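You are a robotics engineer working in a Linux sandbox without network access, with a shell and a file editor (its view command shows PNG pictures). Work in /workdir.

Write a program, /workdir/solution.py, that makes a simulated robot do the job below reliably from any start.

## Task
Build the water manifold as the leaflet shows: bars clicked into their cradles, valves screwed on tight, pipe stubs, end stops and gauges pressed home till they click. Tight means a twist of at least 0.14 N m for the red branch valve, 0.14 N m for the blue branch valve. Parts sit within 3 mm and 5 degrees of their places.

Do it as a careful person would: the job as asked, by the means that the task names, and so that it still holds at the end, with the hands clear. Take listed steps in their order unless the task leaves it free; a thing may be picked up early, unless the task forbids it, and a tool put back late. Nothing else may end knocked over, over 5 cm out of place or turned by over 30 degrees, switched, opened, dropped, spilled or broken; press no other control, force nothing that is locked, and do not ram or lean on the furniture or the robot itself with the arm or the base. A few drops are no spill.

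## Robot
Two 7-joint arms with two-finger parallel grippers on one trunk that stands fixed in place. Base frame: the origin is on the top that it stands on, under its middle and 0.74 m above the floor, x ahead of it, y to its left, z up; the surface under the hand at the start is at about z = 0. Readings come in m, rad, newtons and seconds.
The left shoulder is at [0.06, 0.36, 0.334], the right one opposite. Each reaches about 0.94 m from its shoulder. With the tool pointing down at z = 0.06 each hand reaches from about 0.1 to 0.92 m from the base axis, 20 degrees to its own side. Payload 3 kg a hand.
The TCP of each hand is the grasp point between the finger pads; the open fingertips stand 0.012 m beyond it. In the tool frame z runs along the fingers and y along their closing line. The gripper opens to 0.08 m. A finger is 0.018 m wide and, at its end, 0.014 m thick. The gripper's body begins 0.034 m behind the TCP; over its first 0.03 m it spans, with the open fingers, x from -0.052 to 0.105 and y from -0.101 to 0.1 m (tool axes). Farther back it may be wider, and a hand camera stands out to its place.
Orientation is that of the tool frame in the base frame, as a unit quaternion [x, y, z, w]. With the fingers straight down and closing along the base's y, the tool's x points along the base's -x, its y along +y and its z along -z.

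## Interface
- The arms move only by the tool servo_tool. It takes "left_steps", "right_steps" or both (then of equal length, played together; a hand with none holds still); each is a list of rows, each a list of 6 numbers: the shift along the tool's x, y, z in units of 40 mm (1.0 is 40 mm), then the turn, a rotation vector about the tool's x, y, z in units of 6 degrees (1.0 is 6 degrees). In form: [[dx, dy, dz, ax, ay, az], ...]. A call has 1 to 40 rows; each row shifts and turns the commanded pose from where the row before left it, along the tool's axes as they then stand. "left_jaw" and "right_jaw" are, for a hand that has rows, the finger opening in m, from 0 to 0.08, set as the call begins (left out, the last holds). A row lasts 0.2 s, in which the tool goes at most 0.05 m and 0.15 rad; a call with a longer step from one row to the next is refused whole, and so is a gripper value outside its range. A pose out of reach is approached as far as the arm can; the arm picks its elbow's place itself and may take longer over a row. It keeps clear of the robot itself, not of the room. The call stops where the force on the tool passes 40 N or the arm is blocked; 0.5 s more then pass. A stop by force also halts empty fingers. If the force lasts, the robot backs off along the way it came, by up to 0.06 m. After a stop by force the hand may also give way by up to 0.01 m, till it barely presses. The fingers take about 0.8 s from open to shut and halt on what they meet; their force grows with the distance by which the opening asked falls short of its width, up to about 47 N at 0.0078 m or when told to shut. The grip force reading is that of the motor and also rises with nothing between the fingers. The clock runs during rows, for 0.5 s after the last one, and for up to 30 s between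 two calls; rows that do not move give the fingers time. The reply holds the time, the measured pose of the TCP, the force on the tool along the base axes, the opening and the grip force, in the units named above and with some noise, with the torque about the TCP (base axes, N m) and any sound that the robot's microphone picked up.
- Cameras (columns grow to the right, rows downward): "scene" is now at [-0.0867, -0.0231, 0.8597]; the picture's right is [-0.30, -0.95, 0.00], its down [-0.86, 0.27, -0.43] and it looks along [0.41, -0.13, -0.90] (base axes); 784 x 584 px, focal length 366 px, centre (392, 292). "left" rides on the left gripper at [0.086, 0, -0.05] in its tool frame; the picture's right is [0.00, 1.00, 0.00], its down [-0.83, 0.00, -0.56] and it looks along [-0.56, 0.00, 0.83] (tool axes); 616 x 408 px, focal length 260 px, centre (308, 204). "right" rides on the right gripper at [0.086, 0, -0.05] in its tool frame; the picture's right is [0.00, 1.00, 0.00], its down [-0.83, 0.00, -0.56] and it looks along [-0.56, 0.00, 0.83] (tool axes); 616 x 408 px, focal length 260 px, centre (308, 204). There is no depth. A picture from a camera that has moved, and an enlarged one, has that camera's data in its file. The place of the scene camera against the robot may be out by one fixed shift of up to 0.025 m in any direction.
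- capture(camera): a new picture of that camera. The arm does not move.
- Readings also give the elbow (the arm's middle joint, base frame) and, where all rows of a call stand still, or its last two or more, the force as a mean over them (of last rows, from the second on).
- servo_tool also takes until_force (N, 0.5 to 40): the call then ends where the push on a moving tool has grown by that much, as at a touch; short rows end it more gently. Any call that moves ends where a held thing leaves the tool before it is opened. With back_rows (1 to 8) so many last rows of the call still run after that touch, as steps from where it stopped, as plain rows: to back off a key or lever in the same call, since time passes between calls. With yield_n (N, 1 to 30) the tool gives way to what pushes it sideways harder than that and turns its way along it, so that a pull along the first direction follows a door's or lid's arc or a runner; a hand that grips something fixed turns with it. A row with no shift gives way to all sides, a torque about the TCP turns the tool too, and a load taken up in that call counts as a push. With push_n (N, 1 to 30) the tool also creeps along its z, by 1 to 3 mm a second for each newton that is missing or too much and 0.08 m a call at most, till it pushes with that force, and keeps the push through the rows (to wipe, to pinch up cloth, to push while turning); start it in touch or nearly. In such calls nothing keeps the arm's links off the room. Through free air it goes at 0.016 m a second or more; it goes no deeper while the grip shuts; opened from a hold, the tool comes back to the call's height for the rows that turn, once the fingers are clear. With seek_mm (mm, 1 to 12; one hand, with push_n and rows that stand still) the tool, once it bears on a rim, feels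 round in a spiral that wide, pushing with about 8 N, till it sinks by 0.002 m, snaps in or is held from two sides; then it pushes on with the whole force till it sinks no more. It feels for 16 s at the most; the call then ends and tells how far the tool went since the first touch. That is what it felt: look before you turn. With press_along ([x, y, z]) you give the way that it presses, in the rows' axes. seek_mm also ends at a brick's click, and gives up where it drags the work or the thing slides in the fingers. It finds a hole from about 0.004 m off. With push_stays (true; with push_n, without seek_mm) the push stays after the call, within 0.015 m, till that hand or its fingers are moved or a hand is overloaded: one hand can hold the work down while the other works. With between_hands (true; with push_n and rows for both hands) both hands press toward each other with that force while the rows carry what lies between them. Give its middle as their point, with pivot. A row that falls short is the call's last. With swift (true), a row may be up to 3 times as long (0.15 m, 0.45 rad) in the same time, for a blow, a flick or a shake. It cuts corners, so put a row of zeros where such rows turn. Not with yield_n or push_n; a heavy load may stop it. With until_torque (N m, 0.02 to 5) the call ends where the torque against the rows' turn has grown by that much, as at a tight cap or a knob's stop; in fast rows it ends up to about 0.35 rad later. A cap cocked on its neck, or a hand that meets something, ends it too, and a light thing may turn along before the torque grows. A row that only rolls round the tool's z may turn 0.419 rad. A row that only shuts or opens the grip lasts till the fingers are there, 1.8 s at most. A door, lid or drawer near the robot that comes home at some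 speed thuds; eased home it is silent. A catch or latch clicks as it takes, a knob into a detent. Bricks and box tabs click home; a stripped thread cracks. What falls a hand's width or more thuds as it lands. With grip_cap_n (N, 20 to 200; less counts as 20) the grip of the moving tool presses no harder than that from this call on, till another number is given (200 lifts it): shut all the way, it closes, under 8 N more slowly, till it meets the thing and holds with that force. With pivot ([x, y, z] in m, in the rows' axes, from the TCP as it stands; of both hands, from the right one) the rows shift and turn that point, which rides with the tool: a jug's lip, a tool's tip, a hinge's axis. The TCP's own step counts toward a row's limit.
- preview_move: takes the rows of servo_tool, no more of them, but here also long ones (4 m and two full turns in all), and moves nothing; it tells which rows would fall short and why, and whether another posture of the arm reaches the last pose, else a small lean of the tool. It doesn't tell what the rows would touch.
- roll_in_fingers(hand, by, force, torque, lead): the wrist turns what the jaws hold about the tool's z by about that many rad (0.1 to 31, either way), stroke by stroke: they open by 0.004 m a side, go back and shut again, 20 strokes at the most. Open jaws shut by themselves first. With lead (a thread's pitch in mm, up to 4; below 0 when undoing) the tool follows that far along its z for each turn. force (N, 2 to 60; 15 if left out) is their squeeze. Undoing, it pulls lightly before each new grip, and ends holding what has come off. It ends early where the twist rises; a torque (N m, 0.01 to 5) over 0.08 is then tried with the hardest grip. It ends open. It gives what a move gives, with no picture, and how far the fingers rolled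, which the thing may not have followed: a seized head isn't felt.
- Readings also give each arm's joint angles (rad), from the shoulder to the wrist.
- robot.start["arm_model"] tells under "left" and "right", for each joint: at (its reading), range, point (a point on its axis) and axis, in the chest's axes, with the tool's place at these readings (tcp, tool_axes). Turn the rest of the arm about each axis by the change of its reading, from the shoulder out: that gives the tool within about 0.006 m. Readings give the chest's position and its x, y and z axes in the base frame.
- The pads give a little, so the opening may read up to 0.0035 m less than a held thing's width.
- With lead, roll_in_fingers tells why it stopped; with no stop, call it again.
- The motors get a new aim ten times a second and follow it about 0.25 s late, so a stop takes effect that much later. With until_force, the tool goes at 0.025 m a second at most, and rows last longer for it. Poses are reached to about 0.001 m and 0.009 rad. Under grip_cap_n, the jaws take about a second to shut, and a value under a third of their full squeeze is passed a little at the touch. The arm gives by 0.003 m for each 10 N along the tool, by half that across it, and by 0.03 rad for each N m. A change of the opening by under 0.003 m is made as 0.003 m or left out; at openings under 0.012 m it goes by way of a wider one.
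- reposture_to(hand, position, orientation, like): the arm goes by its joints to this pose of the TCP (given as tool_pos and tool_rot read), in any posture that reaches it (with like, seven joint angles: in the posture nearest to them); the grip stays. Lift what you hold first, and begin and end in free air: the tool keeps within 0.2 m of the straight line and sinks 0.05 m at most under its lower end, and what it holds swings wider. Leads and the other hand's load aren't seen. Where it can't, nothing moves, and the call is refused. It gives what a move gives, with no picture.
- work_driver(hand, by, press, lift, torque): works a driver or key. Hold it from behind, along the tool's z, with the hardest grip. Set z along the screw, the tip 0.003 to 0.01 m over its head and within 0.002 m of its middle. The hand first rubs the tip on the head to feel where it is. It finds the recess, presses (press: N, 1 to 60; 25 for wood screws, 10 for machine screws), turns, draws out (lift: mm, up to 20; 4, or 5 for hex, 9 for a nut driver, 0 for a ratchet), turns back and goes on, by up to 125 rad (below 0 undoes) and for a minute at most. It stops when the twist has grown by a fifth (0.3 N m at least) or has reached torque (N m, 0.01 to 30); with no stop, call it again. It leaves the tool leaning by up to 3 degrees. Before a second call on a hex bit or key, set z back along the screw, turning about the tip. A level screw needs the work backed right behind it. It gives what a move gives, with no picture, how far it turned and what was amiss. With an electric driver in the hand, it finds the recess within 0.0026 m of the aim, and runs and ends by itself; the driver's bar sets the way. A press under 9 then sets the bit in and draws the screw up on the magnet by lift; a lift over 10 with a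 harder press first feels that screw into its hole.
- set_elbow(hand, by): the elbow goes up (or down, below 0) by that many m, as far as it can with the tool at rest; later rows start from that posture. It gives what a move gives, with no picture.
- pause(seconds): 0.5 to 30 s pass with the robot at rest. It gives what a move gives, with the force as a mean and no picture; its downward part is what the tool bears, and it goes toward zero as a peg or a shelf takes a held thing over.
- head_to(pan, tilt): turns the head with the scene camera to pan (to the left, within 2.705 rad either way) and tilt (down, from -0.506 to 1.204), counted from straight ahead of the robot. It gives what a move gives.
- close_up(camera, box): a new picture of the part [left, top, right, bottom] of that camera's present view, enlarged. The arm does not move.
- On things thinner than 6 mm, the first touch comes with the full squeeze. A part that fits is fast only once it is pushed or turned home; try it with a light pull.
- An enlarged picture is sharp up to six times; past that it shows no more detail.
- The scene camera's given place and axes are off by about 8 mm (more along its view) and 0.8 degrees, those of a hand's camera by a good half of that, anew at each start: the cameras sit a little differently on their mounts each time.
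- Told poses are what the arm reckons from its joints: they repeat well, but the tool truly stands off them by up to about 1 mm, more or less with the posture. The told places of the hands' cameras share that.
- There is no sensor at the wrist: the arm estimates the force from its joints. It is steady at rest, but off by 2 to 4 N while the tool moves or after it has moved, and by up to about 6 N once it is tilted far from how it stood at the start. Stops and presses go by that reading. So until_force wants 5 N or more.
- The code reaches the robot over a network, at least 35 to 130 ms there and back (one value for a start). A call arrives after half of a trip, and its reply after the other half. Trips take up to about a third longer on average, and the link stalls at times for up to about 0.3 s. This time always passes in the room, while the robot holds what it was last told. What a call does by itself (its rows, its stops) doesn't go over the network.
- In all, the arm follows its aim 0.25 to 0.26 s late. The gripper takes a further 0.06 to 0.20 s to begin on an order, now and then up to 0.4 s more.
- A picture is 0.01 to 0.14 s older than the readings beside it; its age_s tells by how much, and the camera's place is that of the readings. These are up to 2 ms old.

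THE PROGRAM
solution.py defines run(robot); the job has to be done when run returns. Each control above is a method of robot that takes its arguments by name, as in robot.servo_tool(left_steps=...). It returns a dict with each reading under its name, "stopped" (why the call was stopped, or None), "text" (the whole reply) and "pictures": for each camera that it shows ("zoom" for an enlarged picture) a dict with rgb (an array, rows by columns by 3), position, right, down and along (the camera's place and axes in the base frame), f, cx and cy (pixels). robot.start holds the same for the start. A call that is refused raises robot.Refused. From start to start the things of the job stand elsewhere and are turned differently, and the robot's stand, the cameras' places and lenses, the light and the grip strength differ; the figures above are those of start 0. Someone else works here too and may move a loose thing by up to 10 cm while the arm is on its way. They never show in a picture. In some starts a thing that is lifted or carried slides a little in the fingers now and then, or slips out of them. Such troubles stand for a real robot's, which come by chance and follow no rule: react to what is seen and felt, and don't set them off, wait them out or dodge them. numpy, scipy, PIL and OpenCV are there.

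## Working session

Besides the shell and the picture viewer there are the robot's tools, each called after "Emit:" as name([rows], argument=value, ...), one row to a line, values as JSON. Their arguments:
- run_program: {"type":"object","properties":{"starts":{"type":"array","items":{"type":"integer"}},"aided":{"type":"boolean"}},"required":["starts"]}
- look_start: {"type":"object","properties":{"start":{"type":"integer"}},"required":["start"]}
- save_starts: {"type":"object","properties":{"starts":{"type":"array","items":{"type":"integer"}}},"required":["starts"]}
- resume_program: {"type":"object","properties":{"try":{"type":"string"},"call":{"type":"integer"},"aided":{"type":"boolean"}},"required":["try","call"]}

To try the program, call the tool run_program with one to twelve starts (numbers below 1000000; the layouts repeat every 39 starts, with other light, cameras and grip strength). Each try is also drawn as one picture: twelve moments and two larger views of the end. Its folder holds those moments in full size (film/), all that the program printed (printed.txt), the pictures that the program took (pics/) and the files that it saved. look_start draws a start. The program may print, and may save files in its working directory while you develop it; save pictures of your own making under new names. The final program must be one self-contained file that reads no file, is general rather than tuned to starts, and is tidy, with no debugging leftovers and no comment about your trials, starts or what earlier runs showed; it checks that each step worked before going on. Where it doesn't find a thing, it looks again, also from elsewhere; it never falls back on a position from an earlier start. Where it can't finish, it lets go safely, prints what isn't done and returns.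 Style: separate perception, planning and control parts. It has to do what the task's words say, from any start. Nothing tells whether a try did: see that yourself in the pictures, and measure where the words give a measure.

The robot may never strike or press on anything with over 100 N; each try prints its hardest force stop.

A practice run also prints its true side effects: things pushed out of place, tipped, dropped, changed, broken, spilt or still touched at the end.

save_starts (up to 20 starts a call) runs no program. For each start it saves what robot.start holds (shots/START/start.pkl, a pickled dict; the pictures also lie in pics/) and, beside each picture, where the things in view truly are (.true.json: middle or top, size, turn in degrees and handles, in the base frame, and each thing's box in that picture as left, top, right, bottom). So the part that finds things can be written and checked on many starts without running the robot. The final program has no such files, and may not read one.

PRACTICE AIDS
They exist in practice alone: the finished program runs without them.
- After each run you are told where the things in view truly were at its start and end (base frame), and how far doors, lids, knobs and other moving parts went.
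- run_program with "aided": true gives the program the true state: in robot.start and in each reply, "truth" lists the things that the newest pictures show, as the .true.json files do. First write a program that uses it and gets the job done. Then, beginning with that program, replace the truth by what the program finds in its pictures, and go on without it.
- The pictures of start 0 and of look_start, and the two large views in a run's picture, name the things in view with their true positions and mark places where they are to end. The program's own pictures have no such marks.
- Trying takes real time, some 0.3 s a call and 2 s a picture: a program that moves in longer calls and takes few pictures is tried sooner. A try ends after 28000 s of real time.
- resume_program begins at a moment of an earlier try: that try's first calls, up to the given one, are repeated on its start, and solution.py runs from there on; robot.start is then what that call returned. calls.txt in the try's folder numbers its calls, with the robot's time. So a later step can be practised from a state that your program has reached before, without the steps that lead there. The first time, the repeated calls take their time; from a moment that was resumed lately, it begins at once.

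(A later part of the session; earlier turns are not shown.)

```bash
cd /workdir && cat src/70_skills.py
```

```text
# ======================================================================================
# Control: handling the parts
# ======================================================================================

THREAD_TURNS, THREAD_PITCH = 3, 1.5 * MM
THREAD_PUSH = 13  # N, to set a valve on the start of its thread
TOUCH = 6  # N, a force that is surely more than the reading's error
WEIGHTS = {"bar": 5.5, "valve": 2.0}  # N; the other parts weigh next to nothing
# A part that has gone in stands less than this above its place.
SUNK = {**dict.fromkeys(DEPTHS, 13 * MM), "bar": 3.5 * MM, "valve": 8.3 * MM}


class Astray(Setback):
    """A part is not where it was put."""

    def __init__(self, part):
        super().__init__(f"the {part} is not where it was put")
        self.part = part


class Fitter:
    """Takes parts, sets them down, puts them on and presses them home."""

    def __init__(self, pilot, planner):
        self.pilot, self.planner = pilot, planner
        self.body, self.scene = pilot.body, pilot.scene
        self.move = self.hold = None  # the move whose part is in a hand, and how it sits there

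    # --- Taking and leaving -----------------------------------------------------------

    def approach(self, move):
        """Goes over a part and looks; gives the tool pose to take it in, or None if things have changed."""
        hand, thing, planned = move.hand, move.thing, move.thing.pose
        self.pilot.go_empty(move.pick, move.grasp.opening)
        views = self.pilot.look(hand)
        self.scene.update(views, thing.middle, 0.1)
        if thing in self.scene.loose and not self.scene.confirm(thing, views):
            self.scene.loose.remove(thing)
        tool = thing.pose @ inverse(planned) @ move.grasp.tool
        distance, angle = gap(tool, move.grasp.tool)
        if thing in self.scene.loose and distance < 8 * MM and angle < 10 * DEG and np.isfinite(
                crowding(self.pilot.room(hand), tool[None], Load(move.grasp.opening), PICK_LIFT, 0.7 * MM)[0]):
            return tool
        return None

    def lower(self, hand, tool, force=9):
        """Brings the tool gently to a pose; gives how far above it a touch stopped it."""
        stopped = self.body.glide(hand, tool, until_force=force)
        if stopped and self.body.tool(hand)[2, 3] - tool[2, 3] > 2 * MM:
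            before = self.body.force(hand)[2]
            self.body.stay(hand, 2)
            if max(before, self.body.force(hand)[2]) < 3:
                stopped = self.body.glide(hand, tool, until_force=force)
        return max(self.body.tool(hand)[2, 3] - tool[2, 3], 0.0) if stopped else 0.0

    def lift(self, hand, height):
        return self.body.glide(hand, raised(self.body.aims[hand], height), step=0.012)

    def take(self, move, tool):
        body, hand = self.body, move.hand
        body.glide(hand, raised(tool, PICK_LIFT), still=1)
        if self.lower(hand, raised(tool, 1 * MM)) > 2 * MM:
            raise Setback(f"something is in the way to the {move.thing}")
        body.settle(hand, tool)
        off = (inverse(body.tool(hand)) @ tool)[:3, 3] * (1 - EY)
        body.stay(hand, jaw=0.0)
        if abs(body.width(hand) + 1 * MM - move.grasp.width) > 4.5 * MM:
            body.stay(hand, jaw=move.grasp.opening)
            raise Setback(f"the fingers missed the {move.thing}")
        self.scene.loose.remove(move.thing)
        self.move, self.hold = move, shift(*off) @ move.grasp.hold
        if move.way != "slide":
            self.lift(hand, PICK_LIFT)
        self.check_grip()
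        if move.way != "slide" and move.thing.kind == "bar":
            self.study_hold()

    def check_grip(self):
        if self.body.width(self.move.hand) < self.move.grasp.width - 9 * MM:
            raise Setback(f"the {self.move.thing} slipped out of the fingers")

    def held(self):
        return Thing(self.move.thing.kind, self.move.thing.colour, self.body.tool(self.move.hand) @ self.hold)

    def bring(self, station):
        self.pilot.go(station, Load(self.body.width(station.hand), self.move.thing, self.hold))
        self.check_grip()

    def study_hold(self):
        """Sees how the part sits in the fingers; gives the views."""
        hand = self.move.hand
        views = self.pilot.look(hand, close=True)
        self.check_grip()
        part = self.held()
        if fit_in_hand(part, self.body.tool(hand), self.body.width(hand), views, self.scene.things) > 0.2:
            self.hold = inverse(self.body.tool(hand)) @ part.pose
        return views

    def release(self, lift):
        """Opens the fingers and raises the hand; gives the pose that the part was left in."""
        move, pose = self.move, self.held().pose
        self.body.stay(move.hand, jaw=move.grasp.opening)
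        self.move = None
        self.lift(move.hand, lift)
        return pose

    def set_down(self, station, target):
        """Leaves the held part in a pose on the bench."""
        move, hand = self.move, self.move.hand
        self.bring(station)
        self.scene.update(self.study_hold(), target[:3, 3], 0.1, [self.held()])
        floor = carry(target, move.thing.shape.corners)[:, 2].min()
        for tool in [*between(station.tool, target @ inverse(self.hold), 3)[::-1], station.tool]:
            tool = raised(tool, floor - 0.5 * MM - carry(tool @ self.hold, move.thing.shape.corners)[:, 2].min())
            fall = 1 * MM - carry(tool, Load(move.grasp.opening).shape.corners)[:, 2].min()
            if fall <= 0:
                break
        tool = raised(tool, max(fall, 0))
        self.body.glide(hand, raised(tool, station.lift), still=1)
        zero = self.body.force(hand)
        short = self.lower(hand, tool)
        self.check_grip()
        if short > 10 * MM and not (move.thing.racked and self.seek(hand, tool) < 10 * MM):
            raise Setback(f"something is where the {move.thing} was to go")
        self.bear(hand, zero, 1)
        self.leave(station.lift)

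    def leave(self, lift):
        """Lets go of a part on the bench, and looks how it came to rest."""
        thing, hand = self.move.thing, self.move.hand
        thing.pose = self.release(lift)
        thing.pose = at_rest(thing.kind, thing.pose, BOARD_TOP * self.scene.on_board(thing))
        self.scene.loose.append(thing)
        if not self.scene.confirm(thing, self.pilot.look(hand)):
            self.scene.loose.remove(thing)
            self.pilot.look_over(thing.middle)

    def slide(self, move):
        stopped = self.body.glide(move.hand, raised(move.target @ inverse(self.hold), 0.5 * MM), step=0.008, turn=0.05,
                                  until_force=20)
        self.leave(move.drop.lift)
        if stopped:
            raise Setback(f"the {move.thing} would not slide")

    # --- Putting on -------------------------------------------------------------------

    def aim(self, place):
        """Looks at the held part and at what it goes on; gives the tool pose that has the part home."""
        views, nominal = self.study_hold(), place.base.part if place.base else self.scene.board
        base = Thing(nominal.kind, nominal.colour, nominal.pose)
        turn = 0.0 if base.kind in ROUND else 0.1 if base.kind == "valve" else 0.004
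        others = without(self.scene.things, nominal) + [self.held()]
        if fit(base, views, others, frame(p=base.middle), (1.5 * MM, 1.5 * MM, 0, 0, 0, turn)) < 0.15:
            base.pose = nominal.pose
            score, _, shown = agreement(base, views, others)
            if place.base and self.body.pops and score < -0.3 and shown > 0.2:
                raise Astray(nominal)
        moved = base.pose @ inverse(nominal.pose) if base.kind != "valve" else frame(p=base.pose[:3, 3] - nominal.pose[:3, 3])
        return moved @ self.move.target @ inverse(self.hold)

    def seek(self, hand, home):
        """Feels round for the hole; gives how far above home the tool then is."""
        tool = self.body.tool(hand)
        self.body.stay(hand, 3, push_n=10, seek_mm=5, press_along=(-tool[2, :3]).tolist())
        return self.body.tool(hand)[2, 3] - home[2, 3]

    def feel_down(self, hand, zero, floor, least, force=TOUCH):
        """Lowers the tool till it bears on something or is this far over a floor; gives how far over it is.

        It gives way sideways, and takes shorter steps near the floor and in touch.
        """
        body = self.body
        for _ in range(24):
            excess, height = body.force(hand) - zero, body.tool(hand)[2, 3] - floor
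            sideways = GIVE[:2] * excess[:2] * (np.linalg.norm(excess[:2]) > 4)
            step = 3 * MM if height > 5 * MM and excess[2] < 4 else 1.2 * MM
            if height < least or excess[2] > force or body.nudge(hand, (*sideways, -step)):
                break
        return body.tool(hand)[2, 3] - floor

    def put_on(self, place):
        """Lowers the held part into its place; gives the force reading of no touch, and the tool's height when it's home."""
        body, hand, kind = self.body, self.move.hand, place.part.kind
        for height in DEPTHS[kind] + np.array([18, 5]) * MM:
            home = self.aim(place)
            if gap(home, self.move.drop.tool)[1] > 20 * DEG:
                raise Setback(f"the {place.part} has turned in the fingers")
            stopped = body.glide(hand, raised(home, height), step=0.008, still=2, until_force=12)
            if stopped and gap(body.tool(hand), raised(home, height))[0] > 4 * MM:
                raise Setback(f"something is where the {place.part} was to go")
        body.settle(hand, raised(home, height))
        body.nudge(hand, -2 * MM * EZ)
        zero, level, floor = body.force(hand), body.moment(hand), home[2, 3]
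        self.feel_down(hand, zero, floor, 8 * MM)
        borne_at = np.cross(EZ, body.moment(hand) - level)
        rim = 12 * MM if kind == "bar" else SUNK[kind]
        for least, force in ((-3 * MM, TOUCH), (rim, 2 * TOUCH), (-3 * MM, TOUCH)):  # a firmer push finds a chamfer
            height = self.feel_down(hand, zero, floor, least, force)
        if height > rim:
            self.seek(hand, home)
        if kind == "bar":
            along = place.part.pose[:3, 0]
            self.ease_in(hand, zero, floor, -np.copysign(1, borne_at @ along) * along)
        self.check_grip()
        return zero, floor

    def ease_in(self, hand, zero, floor, direction):
        """Draws a bar whose end rests on a cradle's wall along till it drops in: one way, then the other."""
        for way, steps in ((direction, 5), (-direction, 9)):
            for _ in range(steps):
                if self.feel_down(hand, zero, floor, -3 * MM) < SUNK["bar"]:
                    return
                if (zero - self.body.force(hand)) @ way > 12 or self.body.nudge(hand, 1 * MM * way):
                    break

    def bear(self, hand, zero, wanted, clicks=np.inf):
        """Makes the hand press down with a force, giving way sideways, unless so many clicks are in before.

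        It reckons with the stiffest arm when it eases off, so that it never pulls.
        """
        for _ in range(7):
            excess = self.body.force(hand) - zero - wanted * EZ
            settled = abs(excess[2]) < 2.5 and np.linalg.norm(excess[:2]) < 4
            give = GIVE * (1, 1, 0.4 if excess[2] > 0 else 0.7)
            if settled or self.body.clicks >= clicks or self.body.nudge(hand, give * excess):
                break

    def press(self, hand, zero, clicks, most=34):
        """Presses down harder and harder till so many clicks are in, and tells whether they are."""
        for wanted in np.linspace(12, most - zero[2], 6):
            self.bear(hand, zero, wanted, clicks)
        return self.body.clicks >= clicks

    def mount(self, place):
        """Puts the held part on and lets go.

        Only a round part that has slid right in is clicked home in the hand: any other would strain the bar's catch.
        """
        body, hand, kind, lift = self.body, self.move.hand, place.part.kind, self.move.drop.lift
        self.bring(self.move.drop)
        clicks = body.clicks + (kind != "valve")
        for _ in range(3):
            zero, floor = self.put_on(place)
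            height = body.tool(hand)[2, 3] - floor
            if height < SUNK[kind]:
                if kind == "valve":
                    self.bear(hand, zero, THREAD_PUSH)
                elif kind != "bar" and height < 4 * MM:
                    self.press(hand, zero, clicks)
                self.bear(hand, zero, WEIGHTS.get(kind, 3) + 4)
                place.clicks = clicks
                self.scene.mounted.append(place.part)
                self.release(lift)
                return
            self.lift(hand, floor + DEPTHS[kind] + 15 * MM - body.aims[hand][2, 3])
        raise Setback(f"the {place.part} does not go in")

    def press_home(self, part, clicks):
        """Presses on a mounted part with the shut fingers till so many clicks are in."""
        body, station = self.body, self.planner.pressing_station(part)
        if station is None:
            raise OutOfReach(f"no hand gets over the {part}")
        hand = station.hand
        self.go(station, 0.0)
        self.lower(hand, raised(station.tool, SUNK[part.kind] + 7 * MM))
        body.nudge(hand, -2 * MM * EZ)
        zero = body.force(hand)
        there = self.feel_down(hand, zero, station.tool[2, 3], -6 * MM) > -5 * MM
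        if there and not self.press(hand, zero, clicks, 37):
            body.nudge(hand, -3 * MM * EZ)
        self.lift(hand, station.hover[2, 3] - body.aims[hand][2, 3])
        if not there:
            raise Astray(part)

    def go(self, station, opening):
        """Takes an empty hand to a station, which is shunned from then on if that fails."""
        self.planner.shunned.append(station)
        self.pilot.go_empty(station, opening)
        self.planner.shunned.pop()


class Screwer:
    """Screws a valve down, stroke by stroke, by the flats of its neck.

    A tight valve forces the jaws apart as they turn on. That is felt, and it keeps the twist within bounds.
    The thread has whole turns, so the lever ends up the way it stood when the thread was started.
    """
    HEIGHT, OPENING = VALVE_TOP + 4 * MM, 36 * MM
    SQUEEZE, LEAN = 28, 1.5 * MM  # N in the grip; how far the hand is pushed down against the arm's give
    FLATS, LEG = 60 * DEG, 20 * DEG
    RISE = 5 * MM  # lifts a valve off its thread, not off its stud
    OVERRUN = 0.7 * DEG  # tightening takes the lever this much farther on

    def __init__(self, fitter, place):
        self.fitter, self.body, self.place, self.valve = fitter, fitter.body, place, place.part
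        found = fitter.planner.turning_station(carry(self.valve.pose, self.HEIGHT * EZ), self.OPENING)
        if found is None:
            raise OutOfReach(f"no hand has room to turn the {self.valve}")
        self.station, self.back, self.on = found
        self.hand, self.angle = self.station.hand, 0.0

    def roll(self, angle, offset=None):
        self.angle += angle
        return self.body.roll(self.hand, angle, offset)

    def study(self):
        """The valve on its stud as the hand above sees it from both sides of its lever, and how well that fits."""
        views, rated, valve = [], [], self.valve
        middle, aside = (self.back + self.on) / 2, np.array([35, -35]) * DEG
        facing = middle + wrap(heading(self.station.tool[:3, 0]) - heading(valve.pose[:3, 0]) - middle)
        for angle in np.clip(facing, self.back + aside[0], self.on - aside[0]) + aside:
            self.roll(angle - self.angle)
            views += self.fitter.pilot.look(self.hand, close=True)[1:]
        others = without(self.fitter.scene.things, valve)
        for yaw in ALL_ROUND[::2]:
            seen = Thing(valve.kind, valve.colour, valve.pose @ shift(z=2 * MM) @ spin(EZ, yaw))
            rated.append((agreement(seen, views, others)[0], seen))
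        seen = max(rated, key=lambda r: r[0])[1]
        fit(seen, views, others, seen.pose, (1 * MM, 1 * MM, 3 * MM, 0, 0, 0.3))
        return seen, agreement(seen, views, others)[0]

    def come_down(self, seen, angle):
        """Lowers the open jaws round the neck, square to the first pair of flats from a roll angle on."""
        body, hand = self.body, self.hand
        square = heading(body.aims[hand][:3, 0]) - heading(seen.pose[:3, 0])
        self.roll(angle - self.angle + (square + self.angle - angle) % self.FLATS)
        tool = frame(pointing_down(heading(-body.aims[hand][:3, 0])), (*seen.pose[:2, 3], self.station.tool[2, 3]))
        if self.fitter.lower(hand, tool) > 2 * MM:
            raise Setback(f"something is in the way to the {self.valve}")
        body.settle(hand, tool)

    def restart_thread(self, seen, turn):
        """Lifts the valve off the start of its thread, and sets it on again turned clockwise by an angle."""
        body, hand = self.body, self.hand
        self.come_down(seen, min(self.back + max(-turn, 0), self.on - self.FLATS))
        free = body.tool(hand)[:3, 3]
        body.stay(hand, jaw=0.0, grip_cap_n=self.SQUEEZE)
        body.nudge(hand, (body.tool(hand)[:3, 3] - free) * (1, 1, 0) + self.RISE * EZ)
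        self.roll(np.clip(self.angle + turn, self.back, self.on) - self.angle, np.zeros(3))
        body.nudge(hand, -self.RISE / 2 * EZ)
        zero = body.force(hand)
        for push in (THREAD_PUSH, WEIGHTS["valve"] + 4):
            self.fitter.bear(hand, zero, push)
        body.stay(hand, jaw=self.OPENING, grip_cap_n=200)
        self.fitter.lift(hand, self.station.lift)

    def stroke(self):
        """Grips the valve and turns it, following it down and sideways; gives the angle, and whether it's tight."""
        body, hand, start, widths, tight = self.body, self.hand, self.angle, [], False
        free, sinks = body.tool(hand)[:3, 3], THREAD_PITCH * self.LEG / (2 * np.pi)
        body.stay(hand, jaw=0.0, grip_cap_n=self.SQUEEZE)
        body.nudge(hand, -self.LEAN * EZ)
        while self.angle + self.LEG <= self.on and not tight:
            widths.append(body.width(hand))
            pulled = (body.tool(hand)[:3, 3] - free) * (1, 1, 0)
            free = free + pulled
            if self.roll(self.LEG, pulled - sinks * EZ):
                break
            tight = body.width(hand) > min(widths) + 0.5 * MM
        body.stay(hand, jaw=self.OPENING, grip_cap_n=200)
        body.nudge(hand, (self.LEAN + len(widths) * sinks) * EZ)
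        return self.angle - start, tight

    def screw(self):
        """Sets the lever the way the leaflet shows it, and turns the valve down its thread and tight."""
        place, turned, tight = self.place, 0.0, False
        self.fitter.go(self.station, self.OPENING)
        for tries_left in (2, 1, 0):
            seen, score = self.study()
            if score < 0.15 and not place.turns:
                raise Astray(self.valve)
            turn = wrap(heading(seen.pose[:3, 0]) - heading(self.valve.pose[:3, 0])) - self.OVERRUN
            if place.turns or abs(turn) < 4 * DEG or not tries_left:
                break
            self.restart_thread(seen, turn)
        self.come_down(seen, self.back)
        while turned < 2 * np.pi * (THREAD_TURNS + 1) and not tight:
            self.roll(-((self.angle - self.back) // self.FLATS) * self.FLATS)
            angle, tight = self.stroke()
            turned += angle
        self.fitter.lift(self.hand, self.station.lift)
        place.turns += turned / (2 * np.pi)
        place.tight = tight and place.turns > THREAD_TURNS - 0.5
```

```bash
cd /workdir && cat src/60_body.py src/62_pilot.py src/30_scene.py
```

```text
# ======================================================================================
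# Control: the robot's calls
# ======================================================================================

GIVE = np.array([0.12, 0.12, 0.3]) * MM  # how far the arm yields for each newton
PLAY = 0.9 * MM  # the arm follows its aim no closer than this


class Setback(Exception):
    """A step did not work out, and the job may go on another way."""


class OutOfReach(Setback):
    """The arm can't do what was planned; nothing has been touched."""


class Body:
    """Moves the arms and keeps their newest readings."""
    ROW_UNITS = np.repeat([40 * MM, 6 * DEG], 3)

    def __init__(self, robot):
        self.robot, self.reading, self.reply = robot, dict(robot.start), {}
        self.snaps = self.pops = 0  # how many things have been heard to click home, and to pop out
        self.arms = {hand: Arm(robot.start, hand) for hand in HANDS}
        self.aims = {hand: self.tool(hand) for hand in HANDS}  # the commanded poses, from which servo rows count

    def call(self, name, **arguments):
        self.reply = getattr(self.robot, name)(**arguments)
        self.reading.update(self.reply)
        heard = str(self.reply.get("heard", ""))
        self.snaps, self.pops = self.snaps + heard.count("snap"), self.pops + heard.count("pop")
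        return self.reply

    @property
    def clicks(self):
        return self.snaps - self.pops

    def tool(self, hand):
        return frame(Rotation.from_quat(self.reading[hand + "_tool_rot"]).as_matrix(), self.reading[hand + "_tool_pos"])

    def posture(self, hand):
        return np.array(self.reading[hand + "_joint angles"])

    def width(self, hand):
        return self.reading[hand + "_gripper_width"]

    def force(self, hand):
        return np.array(self.reply.get(hand + "_mean force", self.reading[hand + "_force"]))

    def moment(self, hand):
        return np.array(self.reading[hand + "_moment"])

    def balls(self, hand):
        return self.arms[hand].balls(self.posture(hand))

    def rest(self, seconds=0.5):
        self.call("pause", seconds=seconds)

    def note_aim(self, hand, aim):
        """Notes the commanded pose; an arm that was stopped or fell short aims where it is."""
        distance, angle = gap(aim, self.tool(hand))
        self.aims[hand] = self.tool(hand) if self.reply["stopped"] or distance > 20 * MM or angle > 0.1 else aim

    def rows(self, hand, poses, step, turn):
        """Servo rows through a list of poses."""
        rows, here = [], self.aims[hand]
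        for goal in poses:
            distance, angle = gap(here, goal)
            for pose in between(here, goal, int(max(distance / step, angle / turn)) + 1):
                move = inverse(here) @ pose
                rows.append(np.r_[move[:3, 3], rotvec(move[:3, :3])] / self.ROW_UNITS)
                here = pose
        return np.array(rows).tolist()

    def reaches(self, hand, goal):
        """Whether the robot itself deems a straight way to a pose possible."""
        rows = self.rows(hand, [goal], 0.02, 0.3)
        return f"{hand} hand would fall short" not in self.robot.preview_move(**{hand + "_steps": rows})

    def servo(self, hand, rows, jaw=None, **options):
        if jaw is not None:
            options[hand + "_jaw"] = float(jaw)
        self.call("servo_tool", **{hand + "_steps": rows}, **options)
        if "push_n" in options:
            self.note_aim(hand, raised(self.tool(hand), -GIVE[2] * options["push_n"]))
        else:
            self.note_aim(hand, functools.reduce(np.matmul, map(twist, rows * self.ROW_UNITS), self.aims[hand]))
        return self.reply["stopped"]

    def glide(self, hand, *poses, step=0.02, turn=0.1, still=0, **options):
        """Moves the tool on straight lines; tells why it was stopped, if it was."""
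        rows = self.rows(hand, poses, step, turn) + [[0.0] * 6] * still
        for first in range(0, len(rows), 40):
            stopped = self.servo(hand, rows[first:first + 40], **options)
            if stopped:
                return stopped
        return None

    def stay(self, hand, rows=1, **options):
        return self.servo(hand, [[0.0] * 6] * rows, **options)

    def nudge(self, hand, offset):
        """Shifts the commanded pose by an offset in the base frame, and waits for the force to settle."""
        return self.glide(hand, shift(*offset) @ self.aims[hand], step=3 * MM, still=3)

    def settle(self, hand, goal):
        """Brings the free tool to a pose, and takes out what it stands off by more than the arm's play."""
        self.glide(hand, goal, step=5 * MM, still=2)
        off = self.tool(hand)[:3, 3] - goal[:3, 3]
        if np.abs(off).max() > PLAY:
            self.nudge(hand, -off * (np.abs(off) > PLAY))

    def roll(self, hand, angle, offset=None):
        """Rolls the tool about its z: swiftly, or slowly with a small shift (base frame) on the way."""
        n = int(abs(angle) / (0.4 if offset is None else 0.12)) + 1
        along = np.zeros(3) if offset is None else offset @ self.tool(hand)[:3, :3]
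        return self.servo(hand, [[*along / (n * 40 * MM), 0.0, 0.0, angle / (n * 6 * DEG)]] * n)

    def set_jaws(self, hand, opening):
        """Sets the empty fingers; they can't make a small change, and go by way of a narrower opening."""
        if 1.5 * MM < abs(self.width(hand) - opening) < 4 * MM and opening > 0.02:
            self.stay(hand, jaw=opening - 8 * MM)
        if abs(self.width(hand) - opening) > 3 * MM:
            self.stay(hand, jaw=opening)

    def swing(self, hand, posture, tool=None, splits=2):
        """Goes by the joints to a posture; where the robot finds no way, by halves, and at last on a straight line."""
        arm = self.arms[hand]
        goal = arm.tool_pose(posture) if tool is None else tool
        try:
            reply = self.call("reposture_to", hand=hand, position=goal[:3, 3].tolist(), like=posture.tolist(),
                              orientation=Rotation.from_matrix(goal[:3, :3]).as_quat().tolist())
        except self.robot.Refused as refusal:
            if splits:
                self.swing(hand, (self.posture(hand) + posture) / 2, None, splits - 1)
                self.swing(hand, posture, tool, splits - 1)
            elif self.glide(hand, goal, still=1) or gap(self.tool(hand), goal)[0] > 5 * MM:
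                raise OutOfReach(f"the {hand} arm can't get there") from refusal
        else:
            self.note_aim(hand, goal)
            if reply["stopped"]:
                raise Setback(f"the {hand} arm was stopped: {reply['stopped']}")

    def travel(self, hand, route, tool=None):
        """Follows a route of postures in legs that are nearly straight for the tool."""
        arm, legs = self.arms[hand], []
        for a, b in zip(route, route[1:]):
            for n in range(1, 9):
                ends = a + np.linspace(0, 1, 2 * n + 1)[:, None] * (b - a)
                places = arm.tool_pose(ends)[:, :3, 3]
                bulge = np.linalg.norm(places[1::2] - (places[:-1:2] + places[2::2]) / 2, axis=1)
                if bulge.max() < 0.04 and np.abs(b - a)[:6].max() / n < 1.3:
                    break
            legs += list(ends[2::2])
        for k, posture in enumerate(legs):
            self.swing(hand, posture, tool if k == len(legs) - 1 else None)

    def picture(self, hand, box=None):
        if box is None:
            return self.robot.capture(camera=hand)["pictures"][hand]
        return self.robot.close_up(camera=hand, box=[float(v) for v in box])["pictures"]["zoom"]

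    def fine_picture(self, hand):
        """The whole view at twice its size, put together from four enlarged quarters."""
        h, w = np.array(self.robot.start["pictures"][hand]["rgb"].shape[:2]) / 2
        quarters = [[self.picture(hand, (x, y, x + w, y + h)) for x in (0, w)] for y in (0, h)]
        return {**quarters[0][0], "rgb": np.vstack([np.hstack([q["rgb"] for q in row]) for row in quarters])}


# ======================================================================================
# Control: getting about and looking round
# ======================================================================================

class Pilot:
    """Takes the hands to places along free ways, one at a time, and looks from there."""

    def __init__(self, body):
        self.body = body
        self.scene = Scene([arm.foot for arm in body.arms.values()])
        self.cameras = {h: Camera(body.reading["pictures"][h], body.tool(h)) for h in HANDS}

    def room(self, hand, other_postures=None):
        arms = self.body.arms
        postures = self.body.posture(other(hand))[None] if other_postures is None else other_postures
        return Room(arms[hand], self.scene.things + self.scene.unseen, arms[other(hand)].balls(postures), self.scene.bench)

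    def move(self, hand, posture, tool=None, load=None):
        load = load or Load(self.body.width(hand))
        route = Router(self.room(hand), load, self.body.posture(hand), posture).route()
        if route is None:
            raise OutOfReach(f"the {hand} arm has no free way")
        self.body.travel(hand, route, tool)

    def park(self, hand, posture=PARKS[0]):
        if np.abs(self.body.posture(hand) - posture).max() > 0.2:
            self.move(hand, posture)

    def make_room(self, station, load):
        """Parks the other arm in the nearest posture that leaves room at a station."""
        def room_left(park):
            free = self.room(station.hand, park[None]).link_clearance(np.array([station.low, station.posture]), load)
            return min(free.min(), 10 * MM)
        idle = other(station.hand)
        self.park(idle, max(sorted(PARKS, key=lambda park: np.abs(park - self.body.posture(idle)).max()), key=room_left))

    def go(self, station, load):
        self.make_room(station, load)
        self.move(station.hand, station.posture, station.hover, load)
        if station.lift and not self.body.reaches(station.hand, station.tool):
            raise OutOfReach(f"the {station.hand} hand can't get down there")

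    def go_empty(self, station, opening):
        """Takes an empty hand to a station. Its fingers open only there, where they are known to have room."""
        body, hand = self.body, station.hand
        body.set_jaws(hand, min(opening, body.width(hand)))
        self.go(station, Load(body.width(hand)))
        body.set_jaws(hand, opening)

    def shot(self, hand, picture):
        own = self.body.balls(hand)[:len(ARM_BALLS)]
        return Shot(picture, self.body.tool(hand), self.body.width(hand), np.r_[own, self.body.balls(other(hand))])

    def reach(self, hand, tools):
        """Takes a hand to the handiest of some tool poses and opens it wide, if it can get to one."""
        station = cheapest(stations(self.room(hand, PARKS), tools, Load(WIDE_OPEN), 0.0, self.body.posture(hand)))
        if station is None:
            return False
        try:
            self.go_empty(station, WIDE_OPEN)
        except Setback:
            return False
        self.body.rest()
        return True

    def shoot_over(self, hand, places, height=0.45):
        """Pictures straight down from above those of the places that the hand gets to."""
        return [self.shot(hand, self.body.fine_picture(hand)) for x, y in places
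                if self.reach(hand, self.cameras[hand].overhead((x, y, height), ALL_ROUND))]

    def seek_board(self):
        """Looks down on the middle of the bench till the board is seen."""
        for hand, x, y in (("left", 0.33, 0.0), ("left", 0.3, 0.2), ("right", 0.3, -0.2), ("right", 0.4, 0.0)):
            camera = self.cameras[hand]
            for shot in self.shoot_over(hand, [(x, y)], 0.5):
                camera.cast = colour_cast([camera.view(shot)], (0.3, 0.0))
                board = find_board(camera.view(shot), self.scene.fixed)
                if board:
                    return board
        raise Setback("the board is nowhere to be seen")

    def sweep(self, hand, offset=(0, 0)):
        """Pictures of one hand's half of the bench."""
        side, y = self.body.arms[hand].side, self.scene.board.middle[1]
        places = [(0.2, y + side * 0.12), (0.42, y + side * 0.12), (0.52, y + side * 0.42), (0.27, y + side * 0.45)]
        return self.shoot_over(hand, np.add(places + [(0.08, side * 0.62)] * int(side * y > -0.15), offset))

    def circle(self, hand):
        """Pictures of the board from all sides."""
        above = self.scene.board.middle + 0.15 * EZ
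        return [self.shot(hand, self.body.picture(hand)) for yaw in ALL_ROUND[3::6]
                if self.reach(hand, frame(pointing_down(yaw + np.array([0, -20, 20]) * DEG), above))]

    def survey(self):
        """Finds the board, learns how the cameras sit, and finds all that is on the bench."""
        scene, wide, board_poses = self.scene, [], []
        scene.set_board(self.seek_board())
        for hand, camera in self.cameras.items():
            far, near = self.sweep(hand), self.circle(hand)
            wide += camera.calibrate(far, near, scene.board) if far else []
            board_poses.append(scene.board.pose)
        scene.board.pose = between(*board_poses, 2)[0]
        leaflet = find_leaflet(wide, scene.board)
        scene.fixed += [leaflet] if leaflet else []
        scene.update(wide)
        scene.unseen = [] if leaflet else scene.unseen[1:]

    def look(self, hand, close=False):
        """What a hand's camera shows now; `close` adds an enlarged view of what is before the fingers."""
        self.body.rest()
        pictures = [self.body.picture(hand)]
        if close:
            h, w = pictures[0]["rgb"].shape[:2]
            pictures.append(self.body.picture(hand, (0.25 * w, 0.35 * h, 0.75 * w, 0.85 * h)))
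        return [self.cameras[hand].view(self.shot(hand, picture)) for picture in pictures]

    def views_over(self, place):
        """Views down on a place from one side after the other, by whichever hand gets there."""
        hands = sorted(HANDS, key=lambda h: abs(np.linalg.norm(self.body.arms[h].foot - place) - 0.4))
        offsets = ((0, 0), (0.04, 0.11), (0.04, -0.11), (0.13, 0), (-0.1, 0), (0.2, 0))
        for hand, offset in itertools.product(hands, offsets):
            yield from map(self.cameras[hand].view, self.shoot_over(hand, [place[:2] + offset], 0.38))

    def look_over(self, place):
        """Looks down on the things round a place, and from more sides if a part is missing."""
        source, views = self.views_over(place), []
        for count in (1, 2):
            views += itertools.islice(source, count)
            self.scene.update(views, place, 0.22)
            if not self.scene.missing():
                return
        self.scene.add_strays(views, place, 0.25)

    def look_everywhere(self, offset):
        """Looks the whole bench over for what is missing."""
        views = [camera.view(shot) for hand, camera in self.cameras.items() for shot in self.sweep(hand, offset)]
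        self.scene.update(views)
        self.scene.add_strays(views)


# ======================================================================================
# Perception: what is known of the room
# ======================================================================================

class Camera:
    """A hand camera, with what has been learnt of its pose on the tool and of its colours."""

    def __init__(self, picture, tool):
        axes = Rotation.from_matrix(np.transpose([picture["right"], picture["down"], picture["along"]]))
        self.on_tool, self.cast = inverse(tool) @ frame(axes.as_matrix(), picture["position"]), np.zeros(2)

    def view(self, shot):
        view = View(shot.picture, shot.tool @ self.on_tool, self.cast)
        fingers = hand_shape(round(shot.opening / MM)).solids[:4]
        view.mask_robot([carry(shot.tool, finger.corners) for finger in fingers], shot.balls)
        return view

    def calibrate(self, far, near, board):
        """Learns from fine shots of the bench and near shots of the board; gives the views of the former."""
        self.cast = colour_cast(map(self.view, far), board.middle)
        self.on_tool = fit_to_fingers([shot.picture for shot in far], np.mean([shot.opening for shot in far]), self.on_tool)
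        views = [self.view(shot) for shot in far + near]
        self.on_tool = fit_to_board(views, board, self.on_tool)
        return views[:len(far)]

    def overhead(self, place, yaws):
        """Tool poses that hold the camera at a place, looking straight down."""
        return frame(rot(EZ, yaws) @ np.diag([1.0, -1.0, -1.0]), place) @ inverse(self.on_tool)


@dataclass
class Shot:
    """A picture, with the pose and the opening of its hand, and the balls that cover the arms."""
    picture: dict
    tool: np.ndarray
    opening: float
    balls: np.ndarray


class Scene:
    """The things in the room: fixed ones, loose ones, and those mounted on the board."""

    def __init__(self, feet):
        self.fixed = [Thing("mast", ANY, np.eye(4))] + [Thing("arm foot", ANY, frame(p=foot)) for foot in feet]
        self.unseen = [Thing(kind, ANY, np.eye(4)) for kind in ("clutter", "back of the bench")]
        self.board, self.loose, self.mounted = None, [], []
        self.bench = np.array([(-0.06, -0.42), (0.8, 0.42)])

    @property
    def things(self):
        return self.fixed + self.mounted + self.loose

    def set_board(self, board):
        self.board = board
        self.fixed.append(board)
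        self.bench = board.pose[:2, 3] + np.array([(-0.375, -0.675), (0.515, 0.675)])

    def area(self, middle, reach):
        """The part of the bench round a place, or all of it."""
        return self.bench if middle is None else np.clip(middle[:2] + np.array([[-reach], [reach]]), *self.bench)

    def update(self, views, middle=None, reach=0.0, held=()):
        """Brings the loose things, or those round one place, up to date with new pictures."""
        def known():
            return self.things + list(held)

        def in_sight(thing):
            usable = [view for view in views if view.true_to_colour(thing)]
            return within(thing.middle, self.area(middle, reach)) and agreement(thing, usable, known())[2] > 0.4
        stubs = [t for t in self.loose if t.racked]
        former = [t for t in self.loose if not t.racked and in_sight(t)]
        self.loose = [t for t in self.loose if t not in former + stubs]
        area = self.area(middle, reach + 0.12)
        self.loose += discover(views, [("rack", WOOD)], known() + stubs, area, [t for t in former if t.kind == "rack"])
        stubs = [stub for rack in self.loose if rack.kind == "rack" for stub in stubs_in(rack, views, known(), stubs)]
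        former = [t for t in former if t.kind != "rack"]
        self.loose += [stub for colour in ROWS for stub in told_by_length(stubs, colour, views, known() + former)]
        self.loose += discover(views, list(PARTS), known(), area, former)

    def confirm(self, thing, views):
        """Fits one loose thing to new pictures, and tells whether they bear it out."""
        support = fit_on_bench(thing, views, self.things)
        if support > 0.35 and not any(view.true_to_colour(thing) for view in views):
            return True
        return merit(thing, views, self.things, 0.25) > 0

    def add_strays(self, views, middle=None, reach=0.0):
        """Seeks the missing parts on top of the other things."""
        for kind, colour in self.missing():
            stray = find_stray(kind, colour, views, self.things, self.area(middle, reach))
            self.loose += [stray] if stray else []

    def missing(self):
        return PARTS - Counter((t.kind, t.colour) for t in self.things)

    def on_board(self, thing):
        return self.board.shape.distance(carry(inverse(self.board.pose), [(*thing.middle[:2], BOARD_TOP / 2)]))[0] < 0
```

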